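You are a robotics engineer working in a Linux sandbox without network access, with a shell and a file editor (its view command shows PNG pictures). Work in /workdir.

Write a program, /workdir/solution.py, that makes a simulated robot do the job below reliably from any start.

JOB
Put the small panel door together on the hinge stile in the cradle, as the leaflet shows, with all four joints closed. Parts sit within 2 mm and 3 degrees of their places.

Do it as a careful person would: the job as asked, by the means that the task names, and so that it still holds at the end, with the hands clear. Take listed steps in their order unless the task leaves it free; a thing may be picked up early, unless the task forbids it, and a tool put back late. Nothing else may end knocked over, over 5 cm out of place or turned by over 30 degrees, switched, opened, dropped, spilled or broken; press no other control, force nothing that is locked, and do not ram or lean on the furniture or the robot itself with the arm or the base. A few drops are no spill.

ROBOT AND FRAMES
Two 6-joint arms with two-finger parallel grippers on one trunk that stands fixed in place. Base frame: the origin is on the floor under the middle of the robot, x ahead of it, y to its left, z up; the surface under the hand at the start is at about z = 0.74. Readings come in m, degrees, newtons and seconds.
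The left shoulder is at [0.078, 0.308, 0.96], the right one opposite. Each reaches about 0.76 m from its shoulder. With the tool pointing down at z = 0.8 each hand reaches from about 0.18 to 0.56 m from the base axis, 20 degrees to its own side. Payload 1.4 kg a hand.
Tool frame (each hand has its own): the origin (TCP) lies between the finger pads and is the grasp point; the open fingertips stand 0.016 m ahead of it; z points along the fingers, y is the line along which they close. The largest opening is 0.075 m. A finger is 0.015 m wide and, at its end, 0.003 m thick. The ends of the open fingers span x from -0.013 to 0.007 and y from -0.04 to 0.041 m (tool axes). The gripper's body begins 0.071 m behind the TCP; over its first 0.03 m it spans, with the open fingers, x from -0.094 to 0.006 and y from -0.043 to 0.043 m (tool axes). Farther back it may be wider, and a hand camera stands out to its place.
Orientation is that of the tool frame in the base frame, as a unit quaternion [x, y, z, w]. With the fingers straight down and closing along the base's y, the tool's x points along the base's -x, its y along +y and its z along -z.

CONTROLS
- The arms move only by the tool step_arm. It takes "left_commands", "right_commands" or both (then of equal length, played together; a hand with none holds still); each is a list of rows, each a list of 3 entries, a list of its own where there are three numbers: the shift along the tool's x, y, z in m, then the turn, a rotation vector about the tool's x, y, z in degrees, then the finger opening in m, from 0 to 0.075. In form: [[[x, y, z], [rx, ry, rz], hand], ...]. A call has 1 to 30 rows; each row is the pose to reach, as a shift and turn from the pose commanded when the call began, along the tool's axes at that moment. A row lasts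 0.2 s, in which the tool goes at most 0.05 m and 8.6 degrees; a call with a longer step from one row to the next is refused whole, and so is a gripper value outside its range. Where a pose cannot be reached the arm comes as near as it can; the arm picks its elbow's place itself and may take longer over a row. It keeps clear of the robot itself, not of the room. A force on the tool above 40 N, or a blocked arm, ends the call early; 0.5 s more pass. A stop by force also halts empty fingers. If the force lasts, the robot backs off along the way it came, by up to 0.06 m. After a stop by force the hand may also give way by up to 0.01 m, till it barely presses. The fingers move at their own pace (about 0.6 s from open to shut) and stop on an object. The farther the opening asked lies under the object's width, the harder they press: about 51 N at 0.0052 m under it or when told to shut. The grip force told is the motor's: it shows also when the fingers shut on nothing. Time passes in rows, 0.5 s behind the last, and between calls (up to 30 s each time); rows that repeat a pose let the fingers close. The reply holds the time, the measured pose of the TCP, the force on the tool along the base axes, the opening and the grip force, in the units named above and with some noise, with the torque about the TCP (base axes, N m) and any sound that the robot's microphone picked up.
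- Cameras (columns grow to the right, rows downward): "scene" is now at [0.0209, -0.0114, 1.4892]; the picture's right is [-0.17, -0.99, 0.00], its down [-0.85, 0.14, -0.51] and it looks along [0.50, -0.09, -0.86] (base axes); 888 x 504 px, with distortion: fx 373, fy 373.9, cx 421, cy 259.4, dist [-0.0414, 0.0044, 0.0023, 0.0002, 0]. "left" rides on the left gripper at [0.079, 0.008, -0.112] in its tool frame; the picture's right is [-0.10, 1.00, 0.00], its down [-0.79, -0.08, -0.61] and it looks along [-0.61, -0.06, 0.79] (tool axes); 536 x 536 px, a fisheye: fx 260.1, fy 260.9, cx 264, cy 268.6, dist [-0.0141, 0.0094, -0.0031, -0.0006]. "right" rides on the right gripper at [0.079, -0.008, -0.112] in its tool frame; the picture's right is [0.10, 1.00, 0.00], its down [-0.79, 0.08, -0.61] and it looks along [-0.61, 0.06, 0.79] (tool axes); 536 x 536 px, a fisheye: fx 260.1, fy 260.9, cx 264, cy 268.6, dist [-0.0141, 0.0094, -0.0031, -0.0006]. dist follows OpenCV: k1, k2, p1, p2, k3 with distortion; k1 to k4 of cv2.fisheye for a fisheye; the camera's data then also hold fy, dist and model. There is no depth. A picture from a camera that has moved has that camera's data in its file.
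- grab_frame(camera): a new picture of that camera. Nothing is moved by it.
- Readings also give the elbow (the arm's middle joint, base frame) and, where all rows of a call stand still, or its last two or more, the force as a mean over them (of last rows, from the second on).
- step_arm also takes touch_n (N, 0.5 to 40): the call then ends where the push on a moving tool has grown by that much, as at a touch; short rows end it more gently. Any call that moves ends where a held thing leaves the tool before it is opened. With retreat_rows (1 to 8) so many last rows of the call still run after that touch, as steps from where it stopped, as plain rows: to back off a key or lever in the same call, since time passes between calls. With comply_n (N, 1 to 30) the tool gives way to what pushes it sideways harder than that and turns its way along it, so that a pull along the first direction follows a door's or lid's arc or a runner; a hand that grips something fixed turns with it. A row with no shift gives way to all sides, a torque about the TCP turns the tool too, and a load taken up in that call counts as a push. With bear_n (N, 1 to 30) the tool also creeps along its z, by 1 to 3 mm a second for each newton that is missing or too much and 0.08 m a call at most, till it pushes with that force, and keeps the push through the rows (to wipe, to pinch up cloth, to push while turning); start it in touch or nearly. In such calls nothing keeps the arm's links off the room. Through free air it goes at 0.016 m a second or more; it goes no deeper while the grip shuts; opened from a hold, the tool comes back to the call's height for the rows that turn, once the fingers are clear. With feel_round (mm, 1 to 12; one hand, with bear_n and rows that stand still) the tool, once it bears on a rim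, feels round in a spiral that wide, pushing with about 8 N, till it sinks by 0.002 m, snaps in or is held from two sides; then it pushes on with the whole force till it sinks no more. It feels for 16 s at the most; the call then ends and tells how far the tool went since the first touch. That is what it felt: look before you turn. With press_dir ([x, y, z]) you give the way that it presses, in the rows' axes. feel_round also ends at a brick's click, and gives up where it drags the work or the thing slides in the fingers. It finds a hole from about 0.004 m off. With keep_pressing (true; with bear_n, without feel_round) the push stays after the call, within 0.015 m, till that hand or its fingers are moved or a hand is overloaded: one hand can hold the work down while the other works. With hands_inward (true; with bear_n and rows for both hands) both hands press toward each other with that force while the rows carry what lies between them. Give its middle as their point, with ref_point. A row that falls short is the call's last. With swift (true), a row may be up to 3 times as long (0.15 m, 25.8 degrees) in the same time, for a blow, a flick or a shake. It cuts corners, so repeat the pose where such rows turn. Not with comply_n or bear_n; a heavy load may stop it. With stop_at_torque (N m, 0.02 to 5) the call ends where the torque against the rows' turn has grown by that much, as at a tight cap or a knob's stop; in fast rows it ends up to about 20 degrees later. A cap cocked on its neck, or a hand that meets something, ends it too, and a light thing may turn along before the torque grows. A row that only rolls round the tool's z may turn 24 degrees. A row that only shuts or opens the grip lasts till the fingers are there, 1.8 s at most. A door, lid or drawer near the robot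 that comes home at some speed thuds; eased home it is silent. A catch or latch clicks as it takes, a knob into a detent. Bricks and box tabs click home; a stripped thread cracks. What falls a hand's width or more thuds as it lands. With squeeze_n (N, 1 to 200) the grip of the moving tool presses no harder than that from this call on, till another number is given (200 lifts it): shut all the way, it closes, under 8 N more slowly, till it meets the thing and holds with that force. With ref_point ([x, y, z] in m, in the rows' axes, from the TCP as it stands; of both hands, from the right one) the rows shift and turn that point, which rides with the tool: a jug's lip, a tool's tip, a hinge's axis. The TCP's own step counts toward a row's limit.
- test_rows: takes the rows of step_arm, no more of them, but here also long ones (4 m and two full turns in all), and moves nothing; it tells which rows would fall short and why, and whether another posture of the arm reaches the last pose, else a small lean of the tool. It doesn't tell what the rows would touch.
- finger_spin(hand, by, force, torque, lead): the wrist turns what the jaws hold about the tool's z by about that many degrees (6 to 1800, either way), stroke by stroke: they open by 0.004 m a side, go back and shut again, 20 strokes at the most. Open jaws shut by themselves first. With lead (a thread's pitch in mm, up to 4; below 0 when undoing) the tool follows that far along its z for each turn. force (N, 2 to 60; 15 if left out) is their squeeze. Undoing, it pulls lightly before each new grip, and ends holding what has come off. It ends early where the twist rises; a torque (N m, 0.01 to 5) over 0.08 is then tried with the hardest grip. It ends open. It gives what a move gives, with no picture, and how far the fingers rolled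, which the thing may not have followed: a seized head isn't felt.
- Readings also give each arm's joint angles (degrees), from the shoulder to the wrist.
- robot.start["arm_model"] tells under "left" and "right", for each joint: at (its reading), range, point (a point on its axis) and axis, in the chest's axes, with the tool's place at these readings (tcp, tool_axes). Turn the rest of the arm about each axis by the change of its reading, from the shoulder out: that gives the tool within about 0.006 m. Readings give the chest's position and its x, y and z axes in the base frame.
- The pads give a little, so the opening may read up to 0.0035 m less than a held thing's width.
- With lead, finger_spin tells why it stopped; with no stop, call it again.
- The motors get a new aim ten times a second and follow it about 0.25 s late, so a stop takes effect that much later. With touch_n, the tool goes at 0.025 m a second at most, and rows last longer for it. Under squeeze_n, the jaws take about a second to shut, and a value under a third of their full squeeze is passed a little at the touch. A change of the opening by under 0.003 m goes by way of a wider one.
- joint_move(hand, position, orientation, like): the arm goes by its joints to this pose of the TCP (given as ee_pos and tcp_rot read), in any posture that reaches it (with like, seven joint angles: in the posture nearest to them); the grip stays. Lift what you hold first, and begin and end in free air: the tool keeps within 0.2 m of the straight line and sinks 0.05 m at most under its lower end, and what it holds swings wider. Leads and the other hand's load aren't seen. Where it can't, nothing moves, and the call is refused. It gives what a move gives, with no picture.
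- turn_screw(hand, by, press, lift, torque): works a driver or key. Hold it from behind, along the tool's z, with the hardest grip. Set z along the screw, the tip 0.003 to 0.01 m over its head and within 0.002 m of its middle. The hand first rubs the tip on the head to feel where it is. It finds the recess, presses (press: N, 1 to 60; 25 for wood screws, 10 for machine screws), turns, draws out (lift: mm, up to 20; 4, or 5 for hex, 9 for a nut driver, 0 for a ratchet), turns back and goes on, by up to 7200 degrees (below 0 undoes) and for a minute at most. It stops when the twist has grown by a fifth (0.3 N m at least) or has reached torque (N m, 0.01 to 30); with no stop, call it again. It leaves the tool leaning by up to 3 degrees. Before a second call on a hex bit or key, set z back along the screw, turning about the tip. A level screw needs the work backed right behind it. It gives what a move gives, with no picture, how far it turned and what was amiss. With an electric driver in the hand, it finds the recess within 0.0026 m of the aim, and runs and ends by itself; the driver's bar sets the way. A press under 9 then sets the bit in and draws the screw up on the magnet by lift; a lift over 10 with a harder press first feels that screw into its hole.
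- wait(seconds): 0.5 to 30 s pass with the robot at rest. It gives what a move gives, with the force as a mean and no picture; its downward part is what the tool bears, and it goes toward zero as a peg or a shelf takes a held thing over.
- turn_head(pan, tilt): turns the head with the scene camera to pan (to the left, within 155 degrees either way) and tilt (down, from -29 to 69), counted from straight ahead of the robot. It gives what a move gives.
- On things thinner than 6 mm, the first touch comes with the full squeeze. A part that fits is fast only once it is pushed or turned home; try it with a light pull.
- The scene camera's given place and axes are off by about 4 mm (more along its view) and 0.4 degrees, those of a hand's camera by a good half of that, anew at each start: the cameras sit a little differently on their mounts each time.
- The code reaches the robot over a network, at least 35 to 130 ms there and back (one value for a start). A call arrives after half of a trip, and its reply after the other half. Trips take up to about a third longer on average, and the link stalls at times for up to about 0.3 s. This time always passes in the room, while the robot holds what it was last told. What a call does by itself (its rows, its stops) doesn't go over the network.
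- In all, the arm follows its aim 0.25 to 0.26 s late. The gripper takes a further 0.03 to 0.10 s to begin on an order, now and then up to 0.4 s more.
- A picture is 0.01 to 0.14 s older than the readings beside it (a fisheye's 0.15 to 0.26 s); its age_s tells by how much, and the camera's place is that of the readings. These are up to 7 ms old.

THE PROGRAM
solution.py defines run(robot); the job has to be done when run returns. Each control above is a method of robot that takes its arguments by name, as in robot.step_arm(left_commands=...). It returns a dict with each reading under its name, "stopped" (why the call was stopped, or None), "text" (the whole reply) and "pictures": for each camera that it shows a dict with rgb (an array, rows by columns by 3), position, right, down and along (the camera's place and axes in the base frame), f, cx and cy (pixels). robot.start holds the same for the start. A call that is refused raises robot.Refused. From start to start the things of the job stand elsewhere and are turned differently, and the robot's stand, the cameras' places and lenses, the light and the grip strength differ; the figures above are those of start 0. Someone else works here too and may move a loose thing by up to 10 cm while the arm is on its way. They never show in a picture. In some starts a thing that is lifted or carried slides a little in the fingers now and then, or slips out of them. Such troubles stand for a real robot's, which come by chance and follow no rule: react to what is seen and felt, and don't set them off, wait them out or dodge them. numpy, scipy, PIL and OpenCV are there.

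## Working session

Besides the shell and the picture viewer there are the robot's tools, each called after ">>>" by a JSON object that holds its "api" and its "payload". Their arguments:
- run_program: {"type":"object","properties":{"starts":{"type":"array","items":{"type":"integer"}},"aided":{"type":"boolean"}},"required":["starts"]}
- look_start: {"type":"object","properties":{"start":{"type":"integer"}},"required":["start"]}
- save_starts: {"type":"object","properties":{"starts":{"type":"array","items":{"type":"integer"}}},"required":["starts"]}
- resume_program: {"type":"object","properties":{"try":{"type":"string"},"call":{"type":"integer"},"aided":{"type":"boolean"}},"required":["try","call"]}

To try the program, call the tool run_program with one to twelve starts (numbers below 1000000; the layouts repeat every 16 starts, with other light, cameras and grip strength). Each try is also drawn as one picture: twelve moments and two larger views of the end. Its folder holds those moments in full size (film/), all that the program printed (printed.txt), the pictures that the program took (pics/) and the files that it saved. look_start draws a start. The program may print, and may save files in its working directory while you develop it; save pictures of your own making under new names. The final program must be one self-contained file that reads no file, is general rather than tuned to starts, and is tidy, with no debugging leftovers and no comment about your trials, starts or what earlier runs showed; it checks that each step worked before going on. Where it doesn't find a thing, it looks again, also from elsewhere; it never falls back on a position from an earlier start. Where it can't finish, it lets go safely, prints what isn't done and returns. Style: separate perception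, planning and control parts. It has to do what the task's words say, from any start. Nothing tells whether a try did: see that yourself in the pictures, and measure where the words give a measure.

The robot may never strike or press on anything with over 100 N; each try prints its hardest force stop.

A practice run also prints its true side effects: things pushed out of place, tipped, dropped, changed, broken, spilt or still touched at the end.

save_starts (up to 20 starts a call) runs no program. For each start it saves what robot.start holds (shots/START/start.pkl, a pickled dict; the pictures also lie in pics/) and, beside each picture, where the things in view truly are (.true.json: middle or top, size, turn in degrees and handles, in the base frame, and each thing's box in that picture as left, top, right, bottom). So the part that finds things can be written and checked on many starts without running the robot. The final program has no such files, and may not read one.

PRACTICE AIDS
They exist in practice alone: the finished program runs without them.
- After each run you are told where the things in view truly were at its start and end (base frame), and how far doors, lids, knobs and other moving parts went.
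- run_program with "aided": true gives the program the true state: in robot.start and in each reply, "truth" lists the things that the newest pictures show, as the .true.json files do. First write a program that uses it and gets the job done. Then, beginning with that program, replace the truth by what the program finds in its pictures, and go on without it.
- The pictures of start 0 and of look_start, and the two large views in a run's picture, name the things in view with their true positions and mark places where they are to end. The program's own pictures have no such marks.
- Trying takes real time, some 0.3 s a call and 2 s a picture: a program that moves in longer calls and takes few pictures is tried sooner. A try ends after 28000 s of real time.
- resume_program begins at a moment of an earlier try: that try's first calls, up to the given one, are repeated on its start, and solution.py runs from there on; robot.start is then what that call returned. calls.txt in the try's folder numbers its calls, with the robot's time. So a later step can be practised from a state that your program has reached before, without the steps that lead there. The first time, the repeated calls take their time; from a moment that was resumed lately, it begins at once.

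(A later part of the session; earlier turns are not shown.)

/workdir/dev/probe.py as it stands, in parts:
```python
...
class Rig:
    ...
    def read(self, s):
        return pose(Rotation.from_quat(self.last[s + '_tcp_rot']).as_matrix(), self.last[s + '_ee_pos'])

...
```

```bash
cd /workdir/dev; cat p7_plan.py p8_control.py; cat d_log.py d_show.py dv.py
```

```text
# ======================================================================================================
# Planning: clearance and paths
# ======================================================================================================

def part_balls(shape):
    """Balls along the rim of each of a part's flat blocks."""
    centres, radii = [], []
    for lo, hi in shape.blocks:
        r = (hi[1] - lo[1]) / 2
        xs, zs = (np.linspace(lo[k] + r, hi[k] - r, 2 + int((hi[k] - lo[k] - 2 * r) / (18 * MM))) for k in (0, 2))
        rim = [(x, 0, z) for x, z in itertools.product(xs, zs) if x in xs[[0, -1]] or z in zs[[0, -1]]]
        centres += rim
        radii += [r] * len(rim)
    return np.array(centres), np.array(radii)


def gaps(centres, radii, other_centres, other_radii):
    """Least gap between each of a stack of ball sets and one other set."""
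    squared = (centres ** 2).sum(-1)[..., None] + (other_centres ** 2).sum(-1) - 2 * centres @ other_centres.T
    return (np.sqrt(np.maximum(squared, 0)) - radii[:, None] - other_radii).min((-1, -2))


class Space:
    """The room that one arm has, with a given finger opening and load, among bodies and the other arm."""

    TIP_LEEWAY = 6 * MM
    TRUNK = Body('trunk', Shape([box(70, 70, (900, 1600)), box((-200, 170), 465, (750, 912))]), np.eye(4))

    def __init__(self, calibration, bench, bodies, width, load=None, other=None):
        self.calibration, self.bench, self.bodies = calibration, bench, list(bodies)
        self.other, self.load = other, load
        self.centres, self.radii = hand_balls(width)
        self.tips = np.flatnonzero((self.centres[:, 2] > 0))
        if load is not None:
            centres, radii = part_balls(load.shape)
            self.centres, self.radii = np.vstack([self.centres, apply(load.T, centres)]), np.concatenate([self.radii, radii])

    def balls(self, q):
        calibration = self.calibration
        links, radii = arm_balls(calibration.side, q + calibration.bend(q))
        centres = np.concatenate([place(calibration.tool(q), self.centres), apply(calibration.base, links)], 1)
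        return centres.astype(np.float32), np.concatenate([self.radii, radii]).astype(np.float32)

    def clearance(self, q):
        """Least gap to anything for each of a stack of postures."""
        return np.concatenate([np.zeros(0)] + [self._clearance(q[i:i + 300]) for i in range(0, len(q), 300)])

    def _clearance(self, q):
        centres, radii = self.balls(q)
        height = self.bench.distance(centres) - radii
        height[:, self.tips] += self.TIP_LEEWAY
        gap = height.min(1)
        own = len(self.radii)
        gap = np.minimum(gap, (np.linalg.norm(centres[:, :own] - centres[:, own, None], axis=-1) - radii[:own] - radii[own]).min(1))
        for body in self.bodies + [self.TRUNK]:
            balls = np.r_[:own, own + 4:len(radii)] if body is self.TRUNK else slice(None)
            gap = np.minimum(gap, (body.distance(centres[:, balls]) - radii[balls]).min(1))
        return gap if self.other is None else np.minimum(gap, gaps(centres, radii, *self.other) - 14 * MM)

    def rate(self, poses):
        """Joint angles, joint slack in degrees and clearance for each of a stack of tool poses."""
        q = self.calibration.joints(poses)
        room, gap = self.calibration.slack(q), np.full(len(q), -1.0)
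        gap[room > 0] = self.clearance(q[room > 0])
        return q, room, gap

    def way_out(self, q, margin):
        """Postures, from q on, along the straight line that best leads into the open; a part in a seat goes up."""
        tool, first = self.calibration.tool(q), self.clearance(q[None])[0]
        back, reaches = -tool[:3, 2], np.arange(0, 0.17 if self.load else 0.11, 0.005)
        ways = [UP] if self.load and first < 0 else [back, unit(UP + back + 1e-3 * EX), UP, unit(UP - EX)]
        best = -np.inf, q[None]
        for direction in ways if first < margin else []:
            way, room, gap = self.rate(np.array([shifted(tool, reach * direction) for reach in reaches]))
            way[0], gap[0], room[0] = q, first, 1
            count = np.cumprod((room > 0) & ((gap > first - 2 * MM) | (len(ways) == 1))).sum()
            gap = np.minimum(gap[:count], margin)
            best = max(best, (gap.sum() + gap.max() * (len(reaches) - count), way[:gap.argmax() + 1]), key=lambda option: option[0])
        return best[1]

    def path(self, start, goal, margin):
        """Postures to pass on a clear way: straight out of a tight start, through the open, and straight into a tight goal."""
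        out, back = self.way_out(start, margin), self.way_out(goal, margin)[::-1]
        crossing = (self._crossing(out[-1], back[0], margin, self._safety)
                    or self._crossing(out[-1], back[0], margin - 0.01, self.clearance))
        if not crossing:
            raise Trouble(f'there is no clear way for the {self.calibration.side} arm')
        return [*out[1::2], out[-1], *crossing, *back[1:-1:2], goal]

    def _safety(self, q):
        """The clearance, which for a loaded hand also counts how far the load is from leaving the bench."""
        if not self.load:
            return self.clearance(q)
        return np.minimum(self.clearance(q), self.bench.inside((self.calibration.tool(q) @ self.load.T)[:, :3, 3]) - 0.03)

    def _crossing(self, start, goal, margin, clearance):
        """Postures to pass on a clear way, if one is found; close to its ends the way may be as tight as they are."""
        ends = np.array([start, goal])
        tight, spots = clearance(ends) - 2 * MM, self.calibration.tool(ends)
        weights = np.array([1, 1, 0.7, 0.5, 0.4, 0.25])

        def clear(a, b):
            q = np.linspace(a, b, 2 + int(np.abs((b - a) * weights).sum() / (2.5 * DEG)))
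            tools = self.calibration.tool(q)
            away = np.linalg.norm(tools[:, None, :3] - spots[:, :3], axis=-2) @ [0.05, 0.05, 0.05, 1]
            return (clearance(q) >= np.minimum(margin, (tight + 0.25 * away).min(1))).all()

        if clear(start, goal):
            return [goal]
        trees = [[(start, None)], [(goal, None)]]
        for attempt in range(1000):
            grown, met = trees[attempt % 2], trees[1 - attempt % 2]
            if attempt % 6 < 4:
                T = self.calibration.tool(grown[RANDOM.integers(len(grown))][0])
                aim = self.calibration.joints(nudged(T, RANDOM.normal([-.04, 0, .07, 0, 0, 0], [.06, .06, .06, .25, .25, .25])))
            else:
                aim = RANDOM.uniform(np.array([-60, -30, 50, -70, 20, -110]) * DEG, np.array([70, 50, 160, 80, 160, 110]) * DEG)
            if self.calibration.slack(aim) < 2:
                continue
            near = min(grown, key=lambda node: np.linalg.norm((node[0] - aim) * weights))
            aim = near[0] + (aim - near[0]) * min(1, 30 * DEG / np.linalg.norm((aim - near[0]) * weights))
            if not clear(near[0], aim):
                continue
            grown.append((aim, near))
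            far = min(met, key=lambda node: np.linalg.norm((node[0] - aim) * weights))
            if clear(aim, far[0]):
                way = self._trace(grown[-1])[::-1] + self._trace(far)
                return self._shorten(way[::-1] if attempt % 2 else way, clear)
        return []

    @staticmethod
    def _trace(node):
        way = []
        while node is not None:
            way.append(node[0])
            node = node[1]
        return way

    @staticmethod
    def _shorten(way, clear):
        kept, i = [], 0
        while i < len(way) - 1:
            i = next(j for j in range(len(way) - 1, i, -1) if j == i + 1 or clear(way[i], way[j]))
            kept.append(way[i])
        return kept


def viewpoint(space, current, targets, hiders, merit, margin, distance=(0.13, 0.3)):
    """The merit and the posture for the best look at the target points; merit rates a stack of camera positions."""
    calibration, count, middle = space.calibration, 6000, targets.mean(0)
    sight = RANDOM.normal(size=(count, 3))
    sight[:, 2] = -np.abs(sight[:, 2]) + 0.1
    sight /= np.linalg.norm(sight, axis=1, keepdims=True)
    eyes = middle - sight * RANDOM.uniform(distance[0], distance[1] + 0.15, (count, 1))
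    down = np.cross(sight, np.cross(UP + 0.8 * EX + 0.7 * RANDOM.normal(size=(count, 3)), sight))
    down /= np.linalg.norm(down, axis=1, keepdims=True)
    askew = Rotation.from_rotvec(RANDOM.uniform([-0.65, -0.35, 0], [-0.25, 0.35, 0], (count, 3))).as_matrix()
    cameras = np.tile(np.eye(4), (count, 1, 1))
    cameras[:, :3, :3], cameras[:, :3, 3] = np.stack([np.cross(down, sight), down, sight], -1) @ askew, eyes
    q, room, gap = space.rate(cameras @ inv(calibration.mount))
    local = (targets - eyes[:, None]) @ cameras[:, :3, :3]
    local /= np.linalg.norm(local, axis=-1, keepdims=True)
    framed = (local[..., 2] > np.cos(53 * DEG)) & (local[..., 1] < -0.14 + 0.35 * np.maximum(np.abs(local[..., 0]) - 0.35, 0))
    score = (merit(eyes) + 4 * framed.mean(1) + 0.03 * np.minimum(room, 15) - 0.25 * np.abs(q - current).sum(1) / np.pi
             - 8 * np.maximum(np.linalg.norm(eyes - middle, axis=1) - distance[1], 0))
    order = [i for i in np.argsort(-np.nan_to_num(score, nan=-99)) if room[i] > 5 and gap[i] > margin][:250]
    hidden = [np.any([body.hides(eyes[i], targets) for body in hiders], 0).mean() for i in order]
    return max(((score[i] - 6 * share, q[i]) for i, share in zip(order, hidden)), key=lambda found: found[0], default=(-np.inf, None))


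# ======================================================================================================
# Control: moving the arms
# ======================================================================================================

class Arm:
    """Drives one arm by its joint angles and keeps track of what it was told and what it holds."""

    TREMOR = np.array([0.42, 1.1, -0.9, 0.65, 0.55, 0.55]) * DEG

    def __init__(self, robot, side):
        self.robot, self.side, self.calibration = robot, side, Calibration(side)
        self.grip, self.load, self.girth, self.bias = OPEN, None, 0, np.zeros(6)
        self._note(robot.start)
        self.aim = self.q

    def _note(self, reply):
        T = pose(Rotation.from_quat(reply[self.side + '_tcp_rot']).as_matrix(), reply[self.side + '_ee_pos'])
        q = joints(self.side, T)
        read = np.delete(reply[self.side + '_joint angles'], 2) * DEG
        self.q = q if np.abs(q - read).max() < 0.5 * DEG else read
        self.width, self.force = reply[self.side + '_grip_width'], np.array(reply[self.side + '_ft_force'])

    @property
    def tool(self):
        return self.calibration.tool(self.q)

    @property
    def margin(self):
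        """The room to keep from things on the way, which shrinks as the arm is calibrated."""
        return 0.02 + 0.035 / (1 + len(self.calibration.postures)) ** 2

    @property
    def held(self):
        return self.load.at(self.tool @ self.load.T)

    def links(self):
        centres, radii = arm_balls(self.side, (self.q + self.calibration.bend(self.q))[None])
        return apply(self.calibration.base, centres[0]), radii

    def synchronise(self):
        """Commands the present pose outright, so that later steps count from a known one."""
        self.aim = np.clip(self.q, Q_LOW + DEG, Q_HIGH - DEG)
        T = forward(self.side, self.aim)
        try:
            self._note(self.robot.joint_move(hand=self.side, position=T[:3, 3].tolist(),
                                             orientation=Rotation.from_matrix(T[:3, :3]).as_quat().tolist()))
        except self.robot.Refused:
            pass

    def play(self, postures):
        """Passes through the postures, one row each unless a step is too long for that."""
        rows, last = [], self.aim
        for q in postures:
            q = np.clip(q, Q_LOW + 0.3 * DEG, Q_HIGH - 0.3 * DEG)
            q[2] = max(q[2], FOREARM_SET + 4 * DEG)
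            for count in itertools.count(1):
                steps = np.linspace(last, q, count + 1)
                tools = forward(self.side, steps)
                moves = np.array([apart(a, b) for a, b in zip(tools, tools[1:])])
                if (moves.max(0) <= [0.04, 8 * DEG]).all() and np.abs(q - last).max() / count < 12 * DEG:
                    break
            rows += list(steps[1:])
            last = q
        for first in range(0, len(rows), 30):
            back, batch = inv(forward(self.side, self.aim)), rows[first:first + 30]
            commands = [[D[:3, 3].tolist(), (rotvec(D) / DEG).tolist(), self.grip] for D in back @ forward(self.side, batch)]
            reply = self.robot.step_arm(**{self.side + '_commands': commands})
            self._note(reply)
            self.aim = self.q if reply['stopped'] else batch[-1]
            if self.load and self.width < 0.35 * self.girth:
                name, self.load = self.load.name, None
                raise Trouble(f'the {name} has slipped out of the {self.side} hand')
            if reply['stopped']:
                raise Trouble(f'the {self.side} arm was stopped: {reply["stopped"]}')
            if 'out of reach' in reply['text']:
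                raise Trouble(f'the {self.side} arm fell short')

    def tremble(self, way, fading=10, lead=0):
        """Follows the readings in way with a tremor, which frees the joints of their friction and then fades."""
        rows = np.array(list(way) + [way[-1]] * (fading + 1)) + self.bias + lead
        size = np.concatenate([np.full(len(way), 0.9), np.linspace(1, 0.35, fading), [0]])
        self.play(rows + np.outer(size * (-1) ** (np.arange(len(rows)) // 2), self.TREMOR))

    def settle(self, way, tolerance=1.2 * MM, tries=2):
        """Follows the readings in way through free air and comes to rest at the last, learning the joints' sag."""
        for _ in range(tries):
            self.tremble(way)
            error = way[-1] - self.q
            shift, turn = apart(forward(self.side, way[-1]), forward(self.side, self.q))
            if shift > 4 * MM: note('  settle', error / DEG * 10, f'{shift / MM:.1f}mm {turn / DEG:.2f}', 'bias', self.bias / DEG * 10)  #D
            if shift > 18 * MM or turn > 4 * DEG:
                raise Trouble(f'the {self.side} arm is held back')
            self.bias = np.clip(self.bias + np.where(np.abs(error) > 0.3 * DEG, 0.8, 0.5) * error, -2.2 * DEG, 2.2 * DEG)
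            if shift + 0.08 * turn < tolerance:
                break
            way = way[-1:]

    def line(self, T, step=6 * MM):
        """Readings along the straight way from the present true pose to T."""
        start = self.tool
        shift, turn = apart(T, start)
        count = max(1, int(np.ceil(max(shift / step, turn / (step / 0.15)))))
        q = self.calibration.joints(np.array([blend(start, T, (i + 1) / count) for i in range(count)]))
        if not (self.calibration.slack(q) > -2).all():
            raise Trouble(f'the {self.side} arm cannot reach')
        return list(q)

    def glide(self, T, **options):
        """Goes straight through free air to the true pose T."""
        self.settle(self.line(T), **options)

    def effort(self, force, point, q=None):
        """The lead of the command over the joints, now or at q, at which the tool exerts a force at a point."""
        return jacobian(self.side, self.q if q is None else q, point)[:3].T @ force / STIFFNESS

        self.grip = float(np.clip(opening, 0, OPEN))
        self.play([self.aim] * 3)



import pickle as _pickle, traceback as _tb, time as _time
np.set_printoptions(precision=1,suppress=True,linewidth=170)
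class _Logged:
    def __init__(s,r):
        s._r=r;s.start=r.start;s.Refused=r.Refused;s.log=[('start',{},r.start)]
    def __getattr__(s,n):
        f=getattr(s._r,n)
        def g(**k):
            try: r=f(**k)
            except s.Refused as e:
                s.log.append((n,k,{'refused':str(e)}));note('REFUSED',n,str(e)[:200]);raise
            s.log.append((n,k,r))
            if r.get('stopped'): note('STOP',str(r['stopped'])[:150])
            return r
        return g
_run=run
def run(robot):
    global _calls,_OUT
    r=_Logged(robot);t=_time.process_time();_OUT=getattr(robot,'out','.') if type(robot).__name__=='Replay' else '.';_calls=lambda:len(r.log)-1
    try: _run(r)
    except Exception as e: print('CRASH',repr(e)[:200],[(f.name,f.lineno) for f in _tb.extract_tb(e.__traceback__)][-5:])
    finally:
        if _OUT=='.': _pickle.dump(r.log,open('log.pkl','wb'))
        print('calls',len(r.log)-1,'cpu',round(_time.process_time()-t))
def show(view,bodies,S=2,crop=None,others=(),pad=25):
    im=view.lens['rgb'][...,::-1].copy()
    im[view.free<.5]=(im[view.free<.5]*.6+[60,0,40]).astype(np.uint8)
    im=cv2.resize(im,None,fx=S,fy=S,interpolation=cv2.INTER_CUBIC);allp=[]
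    for b in bodies:
        e=Edges(view,b,[*bodies,*others],spacing=3)
        if not len(e): continue
        e.measure(3);_,gap,w=e.residuals(.8);allp.append(e.pixels)
        for u,ww in zip(e.pixels,w):
            cv2.circle(im,tuple(np.round(((u+.5)*S-.5)*16).astype(int)),16,(255,255,0) if ww>.15 else (255,0,255),-1,cv2.LINE_AA,4)
    if crop is True and allp:
        a=np.vstack(allp);lo=np.maximum(a.min(0)-pad,0).astype(int);hi=(a.max(0)+pad).astype(int);crop=(*lo,*hi)
    if crop and crop is not True: im=im[int(crop[1]*S):int(crop[3]*S),int(crop[0]*S):int(crop[2]*S)]
    return im
def fitto(im,w,h):
    s=min(w/im.shape[1],h/im.shape[0]);return cv2.resize(im,None,fx=s,fy=s,interpolation=cv2.INTER_AREA if s<1 else cv2.INTER_CUBIC)

_NOTES=[];_SNAP=[0]
def note(*a):
    line=f'[{_calls()}] '+' '.join(str(x) for x in a)
    if _OUT:
        with open(_OUT+'/notes.txt','a') as f: f.write(line+'\n')
    else: print(line)
_calls=lambda:0
_OUT=None
def snap(fit):
    for v in fit.views:
        _SNAP[0]+=1
        cv2.imwrite(f'{_OUT or "/tmp"}/fit{_calls():03d}_{_SNAP[0]%10}.jpg',show(v,fit.bodies,2,others=[b for b in fit.all if b not in fit.bodies]))
import pickle as _pk
def checkpoint(job,label):
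    job=JOB
    names={id(v):k for k,v in globals().items() if isinstance(v,(Shape,type)) and getattr(v,'__module__','')!='builtins' and k[0]!='_' and k[0].isupper() and k!='Rotation'}
    class P(_pk.Pickler):
        def persistent_id(s,o):
            if o is job.robot: return 'robot'
            if isinstance(o,(Fit,)): return 'None'
            return names.get(id(o))
    with open(f'{_OUT}/state_{label}.pkl','wb') as f: P(f).dump(job)
    note('CHECKPOINT',label)
def restore(robot,tag,label):
    import glob
    class U(_pk.Unpickler):
        def persistent_load(s,k): return robot if k=='robot' else None if k=='None' else globals()[k]
    job=U(open(sorted(glob.glob(f'/workdir/runs/{tag}*'))[-1]+f'/state_{label}.pkl','rb')).load();globals()['JOB']=job
    return job
def truths(job):
    out=[]
    for n,k,r in JOB.robot.log[::-1][:60]:
        if 'truth' in r and n in ('grab_frame','start'): out+=r['truth'] if isinstance(r['truth'],list) else r['truth']['things']
    return out
def tru(job,b):
    """true centre of body b relative to the hinge stile, cradle axes, mm"""
    T=truths(job);name={'r':'door rail','p':'plywood panel','s':'plain stile'}[b.name[0]];C=job.sight.named('cradle').T
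    h=[t for t in T if t['name']=='hinge stile']
    if h: job._h=np.array([*h[0]['centre'][:2],.797])
    if not hasattr(job,'_h'): return ''
    for t in T:
        d=(t['centre']-job._h)@C[:3,:3];mine=apply(inv(C),b.T[:3,3])
        if t['name']==name and np.linalg.norm(d-mine)<.04: return f"est-true {(mine-d)*1e3} tilt {t['tilt']}"
    return 'no truth'
def true_groove(job,b):
    if b.shape is STILE: return tru(job,b)+f' zup {b.T[2,2]:.1f}'
    T=[t for t in truths(job) if t['name']=='door rail' and np.linalg.norm(t['centre']-b.T[:3,3])<.022]
    if not T: return 0
    T.sort(key=lambda t:np.linalg.norm(t['centre']-b.T[:3,3]))
    y=T[0]['yaw']*DEG;return np.round(np.cos(y)*b.T[0,0]+np.sin(y)*b.T[1,0])
def say(p,part,C):
    o=f'{p.merit:.1f} '
    for s in p.steps:
        if s[0]=='take': g=s[2];o+=f"take {s[1][0]} w{g.width*1e3:.0f}/{g.opening*1e3:.0f} at{(g.T[:3,3]*1e3).round().astype(int)} tilt{np.degrees(np.arccos(-(part.T@g.T)[2,2])):.0f}; "
        elif s[0]=='fit' and len(s[2].goals)==1: o+=f'lay {s[3][:2,3]}'
        elif s[0]=='fit': o+=f"fit {s[1][0]} x{apply(inv(C),s[3][:3,3])[0]:.1f} z{(10*(inv(C)@s[3]@g.T)[:3,2]).round().astype(int)} short {s[4]*1e3:.0f}"
        
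        elif s[0]=='hand_over': g=s[3];o+=f"HAND {s[2][:3,3]} to w{g.width*1e3:.0f} at{(g.T[:3,3]*1e3).round().astype(int)}; "
        else: o+=s[0]+' '+s[1][0]+f' by {difference(s[2][-1]@inv(s[2][0])@part.T,part.T)[[0,1,5]]/[MM,MM,DEG]} tilt {np.degrees(np.arccos(-s[2][0][2,2])):.0f} w{s[3]}'
    return o

def dump_faces(sight,fit):
    if not _OUT: return
    for b in fit.bodies:
        if b.shape is not RAIL or fit.support(b)[0]<.4: continue
        g=(b.groove>3 or b not in sight.bodies) or true_groove(JOB,b)
        for v in fit.views:
            for s in (1,-1):
                P=apply(b.T,[[(s*22.6*MM,y,z) for y in np.linspace(-12,12,49)*MM] for z in np.linspace(-52,52,36)*MM]);px=v.project(P)
                seen=(v.unhidden(P.reshape(-1,3),fit.all).reshape(P.shape[:2])&(sample(v.free,px)>.99))[:,8:-8].all(1)
                if seen.sum()>5:
                    with open(_OUT+'/faces.pkl','ab') as f: _pk.dump(dict(call=_calls(),label=int(g)*s,held=b not in sight.bodies,rgb=sample(v.lens['rgb'].astype(np.float32),px),seen=seen,px=px,eye=apply(inv(b.T),v.T[:3,3]),up=b.T[2,:3],s=s),f)
import glob,os,pickle,sys,json,time
_d=os.path.dirname(os.path.abspath(__file__))
for _f in sorted(glob.glob(_d+'/p[0-9]*_*.py')): exec(compile(open(_f).read(),_f,'exec'))
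from mont import mont
np.set_printoptions(precision=2,suppress=True,linewidth=170)
exec(open(_d+'/d_show.py').read())
def frames(run,cam=None):
    L=pickle.load(open(glob.glob(f'{_d}/../runs/{run}*/log.pkl')[0],'rb'));last=None;out=[]
    for n,kw,r in L:
        if 'left_ee_pos' in r: last=r
        for c,p in r.get('pictures',{}).items():
            if cam in (None,c): out.append((c,p,last,kw))
    return out
def mkview(c,p,last):
    v=View(p);v.side=None if c=='scene' else c
    if v.side:
        v.q=joints(c,v.read@inv(camera_mount(c)))
        v.cover([v.image_of(apply(inv(camera_mount(c)),wire(h))) for h in hand_outline(last[c+'_grip_width'])],3)
    return v
def armcov(v,deg=2.):
    J=jacobian(v.side,v.q,v.T[:3,3]);return J@np.diag((np.array([.5,.5,.5,1,1,1])*deg*DEG)**2)@J.T+spread(2,.3)
def localize(v,bodies,cov,others=()):
    T0=v.T.copy();best=None
    for T in search(v,cov,[v],bodies,others):
        v.T=T;f=Fit([v],bodies,others).loosen(v,cov,T0).solve();s=f.support()
        if best is None or s[0]*s[1]>best[0]: best=(s[0]*s[1],v.T,s,f)
    v.T=best[1];return best[2]
def dims(fits,shape,fixed,names=None):
    """joint solve of plane offsets of a shape"""
    planes=sorted({(k,round(p[k]*1000,2)) for p,q,n1,n2,c in shape.lines for k in range(3) if p[k]==q[k]})
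    P=len(planes);H=np.eye(P)*1e4;g=np.zeros(P)
    for f in fits:
        n=6*len(f.nodes);A=np.zeros((n+P,n+P));b=np.zeros(n+P);A[:n,:n]=np.linalg.inv(f.cov)-f.seen
        for e in f.edges:
            pts,gap,w=e.residuals(1.2);sl=e.gradient(pts);J=np.zeros((len(pts),n+P))
            for node,sg in ((e.body,1),(e.view,-1)):
                if node in f.nodes: J[:,f._columns(node)]=sg*np.hstack([sl,np.cross(pts-node.T[:3,3],sl)])
            if e.body.shape is shape:
                loc=sl@e.body.T[:3,:3]
                for j,(k,c) in enumerate(planes):
                    m=(np.abs(e.local[:,k]*1000-c)<1e-3)&(shape.along[e.index,k]==0);J[m,n+j]=loc[m,k]
            A+=(J.T*w)@J/.36;b+=(J.T*w)@gap/.36
        K=A[n:,:n]@np.linalg.inv(A[:n,:n]);H+=A[n:,n:]-K@A[:n,n:];g+=b[n:]-K@b[:n]
    for j,p in enumerate(planes):
        if p in fixed: H[j,j]+=1e12
    C=np.linalg.inv(H);d=C@g
    print('  '.join(f"{'xyz'[k]}{c:g}:{c+x*1e3:.2f}({s*1e3:.2f})" for (k,c),x,s in zip(planes,d,np.sqrt(np.diag(C)))))
def Y(yaw,p): return pose(rot(UP*yaw*DEG),p)
def truth(i):
    T={}
    for c in ['scene','left','right']:
        for t in json.load(open(f'{_d}/../shots/{i}/pics/000_{c}.true.json'))['things']: T[(t['name'],tuple(t['centre']))]=t
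    B={};rails=[]
    for t in T.values():
        n,c=t['name'],np.array(t['centre'])
        if n=='hinge stile': B['cradle']=Body('cradle',CRADLE,Y(t['yaw'],[*c[:2],.797]))
        elif n=='door rail': rails.append(t)
        else:
            k,sh={'plywood panel':('panel',PANEL),'plain stile':('stile',STILE),'rail rest':('rail rest',RAIL_REST),'panel rest':('panel rest',PANEL_REST)}[n];B[k]=Body(k,sh,Y(t['yaw'],c))
    if 'cradle' not in B: B['cradle']=Body('cradle',CRADLE,Y(-90,{3:[.55,-.01,.797],9:[.55,.04,.797]}[i]))
    return B,rails

def rundir(tag):
    return sorted(glob.glob(f'{_d}/../runs/*{tag}'))[-1]
def getlog(tag): return pickle.load(open(rundir(tag)+'/log.pkl','rb'))

class _Dummy:
    Refused=type('Refused',(Exception,),{})
def state(tag,label):
    return restore(_Dummy(),tag,label)
```

```bash
cd /workdir/dev; cat n.sh; W=190 ./n.sh 026_start108 'PLAN|feet|station|AGAIN|jiggled|TROUBLE|placed|in hand|stock' | tail -70
```

```text
#!/bin/bash
# n.sh tag [pattern] [from] [to]
d=$(ls -d /workdir/runs/*$1 | tail -1)
awk -F'[][]' -v a=${3:-0} -v b=${4:-9999} '$2+0>=a && $2+0<=b' $d/notes.txt | grep -E "${2:-PLAN|TROUB|STOP|REFUS|HOLD|placed|JOINT}" | cut -c1-${W:-150}
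[230]   station [0. 0.]
[233]     feet [ 1.  -2.   2.1  1.  -2.   2.1] tilt [-0.1 -0.2 -0.2] F [ 0.7 -1.8 -0.7] est-true [ 0.2 -1.7  2.1] tilt 1
[238] placed [0.2 0.1 0.9 0.2 0.1 0.9] est-true [-0.4 -0.2  0.9] tilt 0
[242] stock panel rest:1.00 panel:1.00 stile:1.00 rail rest:1.00 rail 2:1.00 rail 1:1.00
[242] PLAN panel -2.2 take r w6/34 at[-1  0 17] tilt8; HAND [ 0.6 -0.   1. ] to w6 at[ 55   0 -46]; fit l x-0.0 z[10  0 -1] short 40
[260] in hand [-2.6 -1.3  0.4  0.4 -0.7  0.5] est-true [ 0.3  1.5 16.3] tilt 1
[290]     feet [  6.1  -4.4 194.8   6.1  -4.  191.7] tilt [ 0.2  0.9 -0.1] F [-0.4 -0.9 -1.9] est-true [ 1.   2.  -5.7] tilt 179
[294]     feet [  2.3   2.6 148.7   2.3   3.8 149.5] tilt [-0.6 -0.2 -0.4] F [-0.1  0.8  0.1] est-true [0.  0.5 1.1] tilt 179
[298]     feet [  0.6   0.6 143.2   0.6   1.6 143.4] tilt [-0.1 -0.  -0.3] F [-2.5 -0.4 -1.8] est-true [1.6 0.  1.3] tilt 179
[302]     feet [ -0.6   1.3 145.4  -0.6   0.5 145.4] tilt [-0.2  0.   0.2] F [ 0.2 -0.5 -0.6] est-true [-0.6  0.7  1.4] tilt 179
[306]     feet [ -1.6   1.  144.   -1.6   2.  143.7] tilt [ 0.   0.1 -0.3] F [-0.1  0.5 -1.1] est-true [-1.5  0.6  0.9] tilt 179
[306]   station [131. 131.]
[309]     feet [ -0.1   1.  128.8  -0.1   0.4 129.3] tilt [ 0.1 -0.2  0.2] F [-0.3  0.4 -0.4] est-true [-0.3  0.8  1.1] tilt 180
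[309]   station [126. 122.]
[312]     feet [ -1.8  -1.2 121.4  -1.9  -0.8 116.7] tilt [ 0.9  1.4 -0.1] F [-1.5  0.4 -1.3] est-true [-0.4  1.   2. ] tilt 179
[312]   station [120. 112.]
[315]     feet [ -0.    0.2 115.   -0.2   1.3 106.6] tilt [ 0.3  2.4 -0.3] F [1.4 0.2 0.5] est-true [-0.5  2.1 -2.2] tilt 178
[315]   station [110. 108.]
[318]     feet [  0.3  -1.7 104.7   0.3  -1.  101.5] tilt [ 0.7  0.9 -0.2] F [-3.2  0.  -1.6] est-true [-0.7 -0.6  0.1] tilt 179
[318]   station [60. 60.]
[321]     feet [ 1.7 -2.3 57.4  1.7 -1.9 57.3] tilt [ 0.6  0.  -0.1] F [-0.9 -0.1 -1.6] est-true [-0.3  0.6  2.3] tilt 180
[321]   station [40. 40.]
[324]     feet [ 2.1  1.4 46.6  2.  -0.6 50. ] tilt [-1.1 -1.   0.5] F [-0.5 -0.5  1.3] est-true [-0.   0.2  2.3] tilt 179
[325]   jiggled 0 [ 0.3  0.1 45.6  0.3  0.4 48.9]
[328]     feet [ 0.7  2.  46.4  0.7  0.9 48.8] tilt [-0.4 -0.7  0.3] F [0.4 0.1 0.3] est-true [1.  0.1 1.6] tilt 179
[329]   jiggled 1 [-0.4 -0.1 45.6 -0.4  1.9 47.2]
[332]     feet [ 1.2  2.1 46.3  1.2  0.1 48.3] tilt [-0.1 -0.6  0.6] F [ 1.  -0.1  0.5] est-true [0.6 0.  2.3] tilt 180
[335]     feet [-0.3  1.4 46.7 -0.3  0.6 49.2] tilt [-0.1 -0.7  0.2] F [ 1.7  0.  -0.9] est-true [-1.1  1.9  2.9] tilt 179
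[336]   jiggled 2 [ 0.2  0.1 45.   0.2  0.6 47.1]
[339]     feet [ 0.2  1.7 46.1  0.2 -0.7 48.7] tilt [ 0.2 -0.8  0.7] F [-0.1  0.3 -0.7] est-true [-1.6  1.7  2.4] tilt 179
[340]   jiggled 3 [-0.3 -0.2 44.4 -0.3 -0.4 46.4]
[343]     feet [ 1.6  0.7 45.6  1.5 -2.8 48.2] tilt [-0.2 -0.7  1. ] F [-2.7  0.5  0.8] est-true [-0.3  0.7  1.9] tilt 179
[344]   jiggled 4 [ 0.4 -1.1 45.   0.4 -1.6 47.6]
[347]     feet [ 1.8  0.9 45.7  1.8 -3.3 48.8] tilt [-0.  -0.9  1.2] F [ 2.6 -0.3 -0.6] est-true [-1.2  1.8  2.2] tilt 179
[350]     feet [ 1.5 -0.3 46.2  1.4 -2.3 47.9] tilt [-1.  -0.5  0.6] F [ 1.   0.2 -2.1] est-true [-0.1  1.6  1. ] tilt 178
[351]   jiggled 5 [ 0.9  0.8 44.   0.9 -0.4 47.1]
[354]     feet [ 0.8  0.1 46.1  0.8 -2.7 47.7] tilt [-0.4 -0.5  0.8] F [ 0.2  0.1 -0.5] est-true [-0.7  1.2  1.9] tilt 178
[354]   AGAIN
[358]     feet [ -1.4  -5.1 141.7  -1.4  -1.9 136.9] tilt [-0.7  1.4 -0.9] F [-0.8  0.6 -1. ] est-true [ 0.1 -0.2  3.3] tilt 179
[361]     feet [ -0.9  -0.3 146.2  -0.9   0.2 145.8] tilt [ 0.2  0.1 -0.1] F [-0.3 -0.1 -1.4] est-true [0.2 0.2 2. ] tilt 180
[361]   station [131. 131.]
[364]     feet [ -0.2  -0.4 126.5  -0.2  -0.1 127.5] tilt [ 0.3 -0.3 -0.1] F [-0.2 -0.1 -1.3] est-true [-0.5  0.1  2. ] tilt 179
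[364]   station [126. 122.]
[367]     feet [ -1.2   1.  128.2  -1.2   2.  124.8] tilt [-0.1  1.  -0.3] F [-1.2 -0.2 -0.6] est-true [-0.1  0.4  2.5] tilt 179
[367]   station [120. 112.]
[370]     feet [  0.7   0.  121.1   0.5  -0.2 113.5] tilt [0.1 2.2 0.1] F [ 0.9  0.4 -1.2] est-true [-0.1 -0.   2.2] tilt 178
[370]   station [110. 108.]
[373]     feet [  2.   -1.  103.5   2.   -1.2 101. ] tilt [0.3 0.7 0.1] F [ 0.1  0.2 -1.2] est-true [-1.2  0.3  3.3] tilt 180
[373]   station [60. 60.]
[376]     feet [ 0.9 -0.8 62.3  0.9 -0.8 62.8] tilt [-0.1 -0.1 -0. ] F [-1.1  0.2 -0.5] est-true [-1.3 -0.9  3.6] tilt 179
[376]   station [40. 40.]
[379]     feet [ 0.1 -0.3 35.6  0.1  0.1 36.4] tilt [ 0.3 -0.2 -0.1] F [ 0.5  0.  -0.5] est-true [-0.1  0.2  2. ] tilt 180
[384] placed [-0.  0.  0. -0.  0.  0.] est-true [-0.  0.  1.] tilt 180
[387] stock panel rest:1.00 stile:1.00 rail rest:1.00 rail 2:0.26 rail 1:0.99 panel:1.00
[387] PLAN stile -1.7 take r w19/47 at[-88   0   1] tilt1; HAND [0.6 0.  1.1] to w19 at[96  0  9]; fit l x-0.0 z[10  0 -3] short 0
[405] in hand [ 0.3 -0.4  0.6  0.6  0.1  0.9] est-true [ 2.6 -0.6 -0.6] tilt 179
[434]     feet [-0.4 -2.7 66.  -0.4 -3.2 65.4] tilt [-0.6 -0.2 -0.1] F [ 0.6 -0.4  0. ] est-true [0.7 1.8 2.2] tilt 179
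[438]     feet [ 0.3 -0.1 26.8  0.3 -0.8 26.5] tilt [ 0.3 -0.1 -0.2] F [-0.6 -0.6  0.4] est-true [ 1.3 -0.3  2.1] tilt 180
[438]   station [31. 26.]
[441]     feet [-0.8  1.1 26.5 -0.8  1.3 22.3] tilt [ 1. -1.  0.] F [ 1.8 -0.3  0.3] est-true [0.6 0.6 2.8] tilt 179
[441]   station [25. 17.]
[444]     feet [ 0.3  0.7 17.2  0.1  1.3  8.6] tilt [ 0.1 -2.1  0.2] F [ 1.8 -0.7 -0.5] est-true [1.  0.1 2.4] tilt 178
[444]   station [17. 17.]
[447]     feet [ 0.8  0.4 14.4  0.8  0.4 13.7] tilt [-0.  -0.2  0. ] F [-2.7 -1.  -0.6] est-true [0.8 0.4 1.6] tilt 180
[447]   station [9. 9.]
[450]     feet [ 0.2 -0.6  3.3  0.2 -1.2  3.4] tilt [ 0.7  0.  -0.2] F [-1.5  0.1  0. ] est-true [0.2 0.4 1.8] tilt 180
[450]   station [0. 0.]
[453]     feet [-0.6 -0.2  1.5 -0.6 -0.5  2.8] tilt [ 0.8  0.3 -0.1] F [-2.4  0.4 -0.2] est-true [-0.7 -0.   0.6] tilt 179
[458] placed [ 0.2  0.8 -1.   0.2  0.5  1.5] est-true [-0.1  0.7  0.7] tilt 179
[461] stock panel rest:1.00 rail rest:1.00 rail 1:1.00 panel:1.00 rail 2:0.99 stile:1.00
```

```bash
cd /workdir/dev; cat p2_parts.py; sed -n 1,123p p3_robot.py
```

```text
# ======================================================================================================
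# The parts and their shapes
# ======================================================================================================

TABLE_Z = 0.74
WOOD, RED, WHITE = range(3)


def box(x, y, z):
    """Two corners from three ranges in mm; a single number stands for a range symmetric about zero."""
    return np.array([(-r, r) if np.isscalar(r) else r for r in (x, y, z)], float).T * MM


class Shape:
    """Blocks with slots cut out of them, kept as solid boxes and as sample points on edges and faces."""

    def __init__(self, blocks, slots=(), materials=None):
        self.blocks = np.array(blocks)
        self.slots = np.array(slots).reshape(-1, 2, 3)
        self.materials = np.array(materials or [WOOD] * len(blocks))
        self.bounds = np.array([self.blocks[:, 0].min(0), self.blocks[:, 1].max(0)])
        self.corners = np.array([list(itertools.product(*block.T)) for block in self.blocks])
        grid = [np.unique(np.concatenate([self.blocks, self.slots])[:, :, k].round(7)) for k in range(3)]
        middles = np.stack(np.meshgrid(*[(g[1:] + g[:-1]) / 2 for g in grid], indexing='ij'), -1)
        solid = self._within(self.blocks, middles).any(-1) & ~self._within(self.slots, middles).any(-1)
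        self.boxes = self._merge(grid, solid.copy())
        self.lines = list(self._lines(grid, np.pad(solid, 1)))
        self._sample_edges()
        self._sample_faces()

    @staticmethod
    def _within(boxes, points):
        return ((points[..., None, :] > boxes[:, 0]) & (points[..., None, :] < boxes[:, 1])).all(-1)

    @staticmethod
    def _merge(grid, solid):
        boxes = []
        while solid.any():
            lo = np.argwhere(solid)[0]
            hi = lo + 1
            for k in range(3):
                while hi[k] < solid.shape[k]:
                    more = hi + np.eye(3, dtype=int)[k]
                    if not solid[tuple(map(slice, lo, more))].all():
                        break
                    hi = more
            solid[tuple(map(slice, lo, hi))] = False
            boxes.append([[grid[k][c[k]] for k in range(3)] for c in (lo, hi)])
        return np.array(boxes)

    @staticmethod
    def _lines(grid, solid):
        """Yields each edge as its two ends, the normals of its two faces and whether it is convex."""
        axis = np.eye(3)
        for k in range(3):
            a, b = (k + 1) % 3, (k + 2) % 3
            cells = np.transpose(solid, (a, b, k))
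            for i, j in itertools.product(range(len(grid[a])), range(len(grid[b]))):
                base, start = axis[a] * grid[a][i] + axis[b] * grid[b][j], 0
                for around, run in itertools.groupby(map(tuple, cells[i:i + 2, j:j + 2, 1:-1].reshape(4, -1).T)):
                    end = start + len(list(run))
                    if sum(around) in (1, 3):
                        convex = sum(around) == 1
                        odd, s = around.index(convex), 1 if convex else -1
                        yield (base + axis[k] * grid[k][start], base + axis[k] * grid[k][end],
                               s * axis[a] * (1 - 2 * (odd // 2)), s * axis[b] * (1 - 2 * (odd % 2)), convex)
                    start = end

    def _material_at(self, point):
        return self.materials[self._within(self.blocks, point).argmax()]

    def _sample_edges(self):
        rows, e = [], 0.2 * MM
        for number, (p, q, n1, n2, convex) in enumerate(self.lines):
            middle, length = (p + q) / 2, np.linalg.norm(q - p)
            if convex:
                slotted = [self._within(self.slots, middle + e * (a - b)).any()
                           and self._within(self.blocks, middle + e * (a - b)).any() for a, b in ((n1, n2), (n2, n1))]
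                if all(slotted):
                    continue
                dark = n1 * slotted[0] + n2 * slotted[1]
                material = self._material_at(middle - e * (n1 + n2))
            else:
                first, second = self._material_at(middle + e * (n1 - n2)), self._material_at(middle + e * (n2 - n1))
                if first == second:
                    continue
                dark, material = np.zeros(3), min(first, second)
                if first != material:
                    n1, n2 = n2, n1
            count = max(1, int((length - 2 * MM) / (1.5 * MM)))
            for i in range(count):
                s = 0.5 + (i - (count - 1) / 2) * 1.5 * MM / length
                rows.append([*(p + s * (q - p)), *unit(q - p), *n1, *n2, *dark, convex, material, number, i - count // 2])
        rows = np.array(rows)
        self.points, self.along, self.n1, self.n2, self.dark = (rows[:, 3 * i:3 * i + 3] for i in range(5))
        self.convex = rows[:, 15] > 0
        self.material, self.line, self.order = rows[:, 16:].astype(int).T

    def _sample_faces(self):
        rows = []
        for (lo, hi), material in zip(self.blocks, self.materials):
            ticks = [np.linspace(a, b, 2 * max(1, round((b - a) / (9 * MM))) + 1)[1::2] for a, b in zip(lo, hi)]
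            for k, side in itertools.product(range(3), (0, 1)):
                normal = np.eye(3)[k] * (2 * side - 1)
                face = ticks[:k] + [[(lo, hi)[side][k]]] + ticks[k + 1:]
                rows += [[*p, *normal, material] for p in itertools.product(*face)]
        rows = np.array(rows)
        outside = ~self._within(self.blocks, rows[:, :3] + 0.1 * MM * rows[:, 3:6]).any(-1)
        rows = rows[outside & ~self._within(self.slots, rows[:, :3] - 0.1 * MM * rows[:, 3:6]).any(-1)]
        rows = np.random.default_rng(0).permutation(rows)[:300]
        self.skin, self.skin_normal, self.skin_material = rows[:, :3], rows[:, 3:6], rows[:, 6].astype(int)


CRADLE = Shape([box(165, 40, (-57, -23)), box(140, 9.5, (-23, 0))], [box(132.3, 3.4, (-8, 1))], [RED, WOOD])
RAIL = Shape([box(22.5, 9.5, 55), box(14.5, 3.1, 76.8)], [box((14.5, 23), 3.4, 56)])
PANEL = Shape([box(102, 3, 62)], materials=[WHITE])
STILE = Shape([box(140, 9.5, 22.5)], [box(132.3, 3.4, (-23, -14.5))])
RAIL_REST = Shape([box(45, 75, 15)], [box(16.5, (36, 44), (-8, 16)), box(16.5, (-44, -36), (-8, 16))])
PANEL_REST = Shape([box(60, 75, 15)], [box(61, (36, 44), (-7, 16)), box(61, (-50.5, -29.5), (3, 16))])
FULL_REST = Shape([box(60, 75, 15), box(102, (37, 43), (-7, 117)), box(140, (-49.5, -30.5), (3, 48))], materials=[WOOD, WHITE, WOOD])
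SLOTS = {PANEL: np.array([0, 40, 55]) * MM, STILE: np.array([0, -40, 25.5]) * MM}
HOMES = {RAIL: [pose(None, [-0.1175, 0, 0.055]), pose(rot(UP * np.pi), [0.1175, 0, 0.055])],
         PANEL: [pose(None, 0.055 * UP)], STILE: [pose(None, 0.1325 * UP)]}  # Places in the door, in the cradle's frame.
GROOVE_AXES = {RAIL: np.eye(3), STILE: rot(EY * np.pi / 2)}  # x points out of the grooved face, z runs along the groove.
LEAFLET = Shape([box(213, 1, (-50, 255))], materials=[WHITE])
LEAFLET_STAND = Shape([box(213, (-1, 70), (-50, 255))], materials=[WHITE])
THINGS = {'cradle': CRADLE, 'leaflet': LEAFLET, 'panel rest': PANEL_REST, 'rail rest': RAIL_REST,
          'panel': PANEL, 'stile': STILE, 'rail 1': RAIL, 'rail 2': RAIL}


def stance(shape, roll=0, pitch=0, lift=0):
    """The pose of a shape on the bench, turned about its own z by roll and then about the base's x by pitch."""
    R = rot(EX * pitch * DEG) @ rot(UP * roll * DEG)
    return pose(R, UP * (TABLE_Z + lift * MM - (shape.corners @ R[2]).min()))


LEANS = (58, 68, 78)
STANCES = {CRADLE: [stance(CRADLE)], RAIL_REST: [stance(RAIL_REST)], PANEL_REST: [stance(PANEL_REST)],
           FULL_REST: [stance(FULL_REST)], LEAFLET: [stance(LEAFLET, pitch=-31)],
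           RAIL: [stance(RAIL, 0, 90), stance(RAIL, 90, 90), stance(RAIL), stance(RAIL, 0, 90, 19), stance(RAIL, 0, 90, 32),
                  stance(RAIL, 90, 72)] + [stance(RAIL, 0, pitch) for pitch in LEANS],
           PANEL: [stance(PANEL, lift=8), stance(PANEL, 0, 90)] + [stance(PANEL, 0, pitch) for pitch in LEANS],
           STILE: [stance(STILE, lift=18), stance(STILE), stance(STILE, 0, 90), stance(STILE, 0, 90, 20)]}


class Body:
    """A thing with its estimated pose and the covariance of that.

    A seated part is anchored to its place. Of a rail or stile, groove is the evidence that its groove is on the side assumed.
    """

    def __init__(self, name, shape, T, cov=None):
        self.name, self.shape, self.T = name, shape, T
        self.cov = spread(3, 2) if cov is None else cov
        self.groove, self.doubtful, self.anchor = 0.0, False, None

    def at(self, T):
        moved = Body(self.name, self.shape, T, self.cov)
        moved.groove = self.groove
        return moved

    @property
    def groove_frame(self):
        return self.T @ pose(GROOVE_AXES[self.shape])

    def face_groove(self):
        """Turns the part's frame round if the groove was seen on its other side."""
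        if self.groove < 0:
            self.T, self.groove, self.anchor = self.T @ pose(rot(GROOVE_AXES[self.shape][:, 2] * np.pi)), -self.groove, None

    @property
    def corners(self):
        return apply(self.T, self.shape.corners.reshape(-1, 3))

    def _local(self, points):
        back = inv(self.T).astype(np.float32)
        return back[:3, :3] @ np.reshape(points, (-1, 3)).astype(np.float32, copy=False).T + back[:3, 3:]

    def distance(self, points):
        """Signed distance of each point from the outline, with the slots taken as filled."""
        local, nearest = self._local(points), np.inf
        for lo, hi in self.shape.blocks[..., None].astype(np.float32):
            d = np.maximum(lo - local, local - hi)
            nearest = np.minimum(nearest, np.sqrt((np.maximum(d, 0) ** 2).sum(0)) + np.minimum(d.max(0), 0))
        return nearest.reshape(points.shape[:-1])

    def hides(self, eye, points):
        """Which of the points lie behind solid wood as seen from the eye."""
        eye = self._local(eye)
        ray = self._local(points) - eye
        ray = np.where(np.abs(ray) < 1e-9, 1e-9, ray)
        a, b = (self.shape.boxes[..., None].swapaxes(0, 1).astype(np.float32) - eye) / ray
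        enter, leave = np.minimum(a, b).max(1), np.maximum(a, b).min(1)
        return ((enter < leave) & (enter < 1) & (leave > 0)).any(0)


# ======================================================================================================
# The robot's build: kinematics and outline
# ======================================================================================================

SIDES = {'left': 1.0, 'right': -1.0}
Q_LOW = np.array([-148, -88, 2, -88, 2, -118]) * DEG
Q_HIGH = np.array([173, 118, 175, 88, 178, 118]) * DEG
STIFFNESS = np.array([80, 80, 80, 10, 10, 10.0])
UPPER_ARM, FOREARM, FOREARM_SET = 0.264, np.hypot(0.245, 0.06), np.arctan2(0.06, 0.245)
WRIST = np.array([-0.044, 0, -0.1663])
CAMERA_BALLS = np.array([(x, 0, -122, 13) for x in (0, 25, 50)] + [(84, y, -120, 24) for y in (-6, 6)]) * MM
HAND_BLOCKS = Shape([box((-94, 6), 43, (-170, -63)), box((-55, 7), 40, (-63, -25))])
OPEN = 0.075


def forward(side, q):
    """The tool's pose for joint angles or a stack of them."""
    s, q = SIDES[side], np.asarray(q)
    c, n, zero = np.cos(q[..., 0:1]), -s * np.sin(q[..., 0:1]), 0 * q[..., 0:1]
    out, across = np.concatenate([c, n, zero], -1), np.concatenate([-n, c, zero], -1)

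    def toward(angle):
        return out * np.sin(angle) + UP * np.cos(angle)

    pitch, swing, roll = q[..., 1:4].sum(-1, keepdims=True), s * (q[..., 4:5] - np.pi / 2), -s * q[..., 5:6]
    z = toward(pitch) * np.cos(swing) + across * np.sin(swing)
    under = toward(pitch + np.pi / 2)
    x = under * np.cos(roll) + np.cross(z, under) * np.sin(roll)
    wrist = ([.06, .3 * s, .96] + .02 * out + UPPER_ARM * toward(q[..., 1:2])
             + FOREARM * toward(q[..., 1:2] + q[..., 2:3] - FOREARM_SET) + .074 * toward(pitch))
    T = np.zeros(q.shape[:-1] + (4, 4))
    T[..., :3, :] = np.stack([x, np.cross(z, x), z, wrist - WRIST[0] * x - WRIST[2] * z], -1)
    T[..., 3, 3] = 1
    return T


def jacobian(side, q, point=None):
    """Nudge of a point riding with the tool, the TCP by default, per radian of each joint."""
    T, *moved = forward(side, q + np.vstack([np.zeros(6), 1e-6 * np.eye(6)]))
    rider = np.eye(4) if point is None else inv(T) @ pose(None, point)
    return np.array([difference(M @ rider, T @ rider) for M in moved]).T / 1e-6


def joints(side, T):
    """Joint angles for a tool pose or a stack of them; NaN where the arm is too short."""
    s = SIDES[side]
    x, z = T[..., :3, 0], T[..., :3, 2]
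    w = T[..., :3, 3] + T[..., :3, :3] @ WRIST - [.06, .3 * s, .96]
    heading = np.arctan2(w[..., 1], w[..., 0])
    c, n = np.cos(heading), np.sin(heading)
    pitch = np.arctan2(-z[..., 2], z[..., 0] * c + z[..., 1] * n)
    swing = np.arcsin(np.clip(z[..., 1] * c - z[..., 0] * n, -1, 1))
    top = np.stack([c * np.sin(pitch), n * np.sin(pitch), np.cos(pitch)], -1)
    roll = np.arctan2(-(np.cross(top, x) * z).sum(-1), -(top * x).sum(-1))
    out = np.hypot(w[..., 0], w[..., 1]) - .02 - .074 * np.cos(pitch)
    high = w[..., 2] + .074 * np.sin(pitch)
    d = np.hypot(out, high)
    d = np.where((d < UPPER_ARM + FOREARM - 1e-6) & (d > 0.05), d, np.nan)
    shoulder = np.arctan2(out, high) - np.arccos((UPPER_ARM ** 2 + d * d - FOREARM ** 2) / (2 * UPPER_ARM * d))
    elbow = np.pi - np.arccos((UPPER_ARM ** 2 + FOREARM ** 2 - d * d) / (2 * UPPER_ARM * FOREARM)) + FOREARM_SET
    return np.stack([-s * heading, shoulder, elbow, pitch - shoulder - elbow + np.pi / 2, np.pi / 2 + s * swing, -s * roll], -1)


def slack(q):
    """Degrees that the joints have left to their limits, the stretched elbow included."""
    room = np.minimum(q - Q_LOW, Q_HIGH - q)
    room[..., 2] = np.minimum(room[..., 2], 0.5 * (q[..., 2] - FOREARM_SET) - 6 * DEG)
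    return np.nan_to_num(room.min(-1) / DEG, nan=-99.0)


def camera_mount(side):
    s = SIDES[side]
    return frame([0.079, 0.0083 * s, -0.1125], [-0.6077, -0.0588 * s, 0.792], [-0.7884, -0.0749 * s, -0.6105])


def hand_outline(width):
    """Convex pieces of the fingers and the gripper's body, as corner points in the tool frame."""
    def section(s, z, back, thick):
        return [(x, s * (width / 2 / MM + y), z) for x in (-back, 7) for y in (0, thick)]

    pieces = []
    for s in (1, -1):
        pieces += [section(s, 16, 8, 3) + section(s, -25, 42, 11), section(s, -25, 42, 11) + section(s, -62, 70, 24) + section(s, -70, 75, 24)]
    pieces.append(list(itertools.product((-94, 6), (-43, 43), (-63, -95))))
    pieces.append(list(itertools.product((-74, -14), (-30, 30), (-95, -170))))
    return [np.array(piece) * MM for piece in pieces]


def wire(corners, count=5):
    """Points along all chords of a convex piece, so that its outline stays right in a fisheye."""
    return np.vstack([np.linspace(a, b, count) for a, b in itertools.combinations(corners, 2)])


def hand_balls(width):
    """Centres and radii of balls that fill out a hand, in the tool frame; the camera's are for either side."""
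    balls = []
    for s in (1, -1):
        for z, back, thick in ((14.5, 8, 3), (4, 17, 5), (-8, 28, 7), (-25, 42, 11), (-42, 55, 16), (-60, 70, 24)):
            r = thick / 2
            balls += [(x, s * (width / 2 / MM + r), z, r) for x in np.linspace(r - back, 7 - r, 2 if z > 0 else 3)]
    balls += [(x, y, -77, 15) for x in (-80, -56, -32, -8) for y in (-31, 0, 31)]
    balls += [(-44, 0, z, 33) for z in (-112, -140, -166)]
    balls = np.vstack([np.array(balls) * MM, CAMERA_BALLS])
    return balls[:, :3], balls[:, 3]


def arm_balls(side, q):
    """Centres and radii of balls along the links, for a stack of joint angles."""
    s = SIDES[side]
    out = np.stack([np.cos(q[:, 0]), -s * np.sin(q[:, 0]), 0 * q[:, 0]], -1)

    def toward(angle):
        return out * np.sin(angle)[:, None] + UP * np.cos(angle)[:, None]

    shoulder = [.06, .3 * s, .96] + .02 * out
    elbow = shoulder + UPPER_ARM * toward(q[:, 1])
    wrist = elbow + FOREARM * toward(q[:, 1] + q[:, 2] - FOREARM_SET)
    pitch = q[:, 1:4].sum(1)
    swivel = wrist + .074 * toward(pitch) + .05 * toward(pitch - np.pi / 2)
    centres = [(shoulder + elbow) / 2, elbow] + [elbow + k * (wrist - elbow) for k in (.25, .5, .75, 1)] + [(wrist + swivel) / 2, swivel]
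    return np.stack(centres, 1), np.array([.05, .06, .05, .045, .04, .042, .042, .04])
```

```bash
cd /workdir/dev; python - <<'E'
import glob,re
for f in sorted(glob.glob('/workdir/runs/02[236]*/notes.txt')):
    cur=None;L=open(f).read().split('\n');out=[]
    for i,l in enumerate(L):
        if ' PLAN ' in l: cur=l.split()[2]
        if cur in('panel','stile') and ' look ' in l and any('feet' in x for x in L[i+1:i+3]):
            for n,s,c in re.findall(r'(r[12]|pl):([\d.]+)/(\d+)',l):
                if float(s)<.2 and int(c)>30 and (n!='pl' or cur=='stile'): out.append((l.split()[0],cur[0],n,s,c))
    print(f.split('/')[-2],len(out),out[:8])
E
```

```text
022_start64 1 [('[135]', 'p', 'r2', '0.19', '91')]
023_start75 0 []
023_start76 0 []
023_start77 2 [('[250]', 's', 'r2', '0.18', '48'), ('[253]', 's', 'r2', '0.14', '46')]
023_start78 0 []
023_start79 0 []
023_start80 0 []
023_start86 1 [('[313]', 's', 'pl', '0.16', '50')]
023_start88 2 [('[833]', 's', 'r2', '0.10', '33'), ('[835]', 's', 'r2', '0.11', '32')]
026_start100 0 []
026_start101 0 []
026_start103 0 []
026_start105 0 []
026_start106 0 []
026_start108 8 [('[358]', 'p', 'r2', '0.04', '140'), ('[361]', 'p', 'r2', '0.01', '125'), ('[364]', 'p', 'r2', '0.00', '149'), ('[367]', 'p', 'r2', '0.00', '148'), ('[370]', 'p', 'r2', '0.01', '181'), ('[373]', 'p', 'r2', '0.03', '162'), ('[376]', 'p', 'r2', '0.01', '124'), ('[379]', 'p', 'r2', '0.01', '98')]
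026_start110 0 []
026_start120 0 []
026_start97 0 []
026_start99 0 []
```

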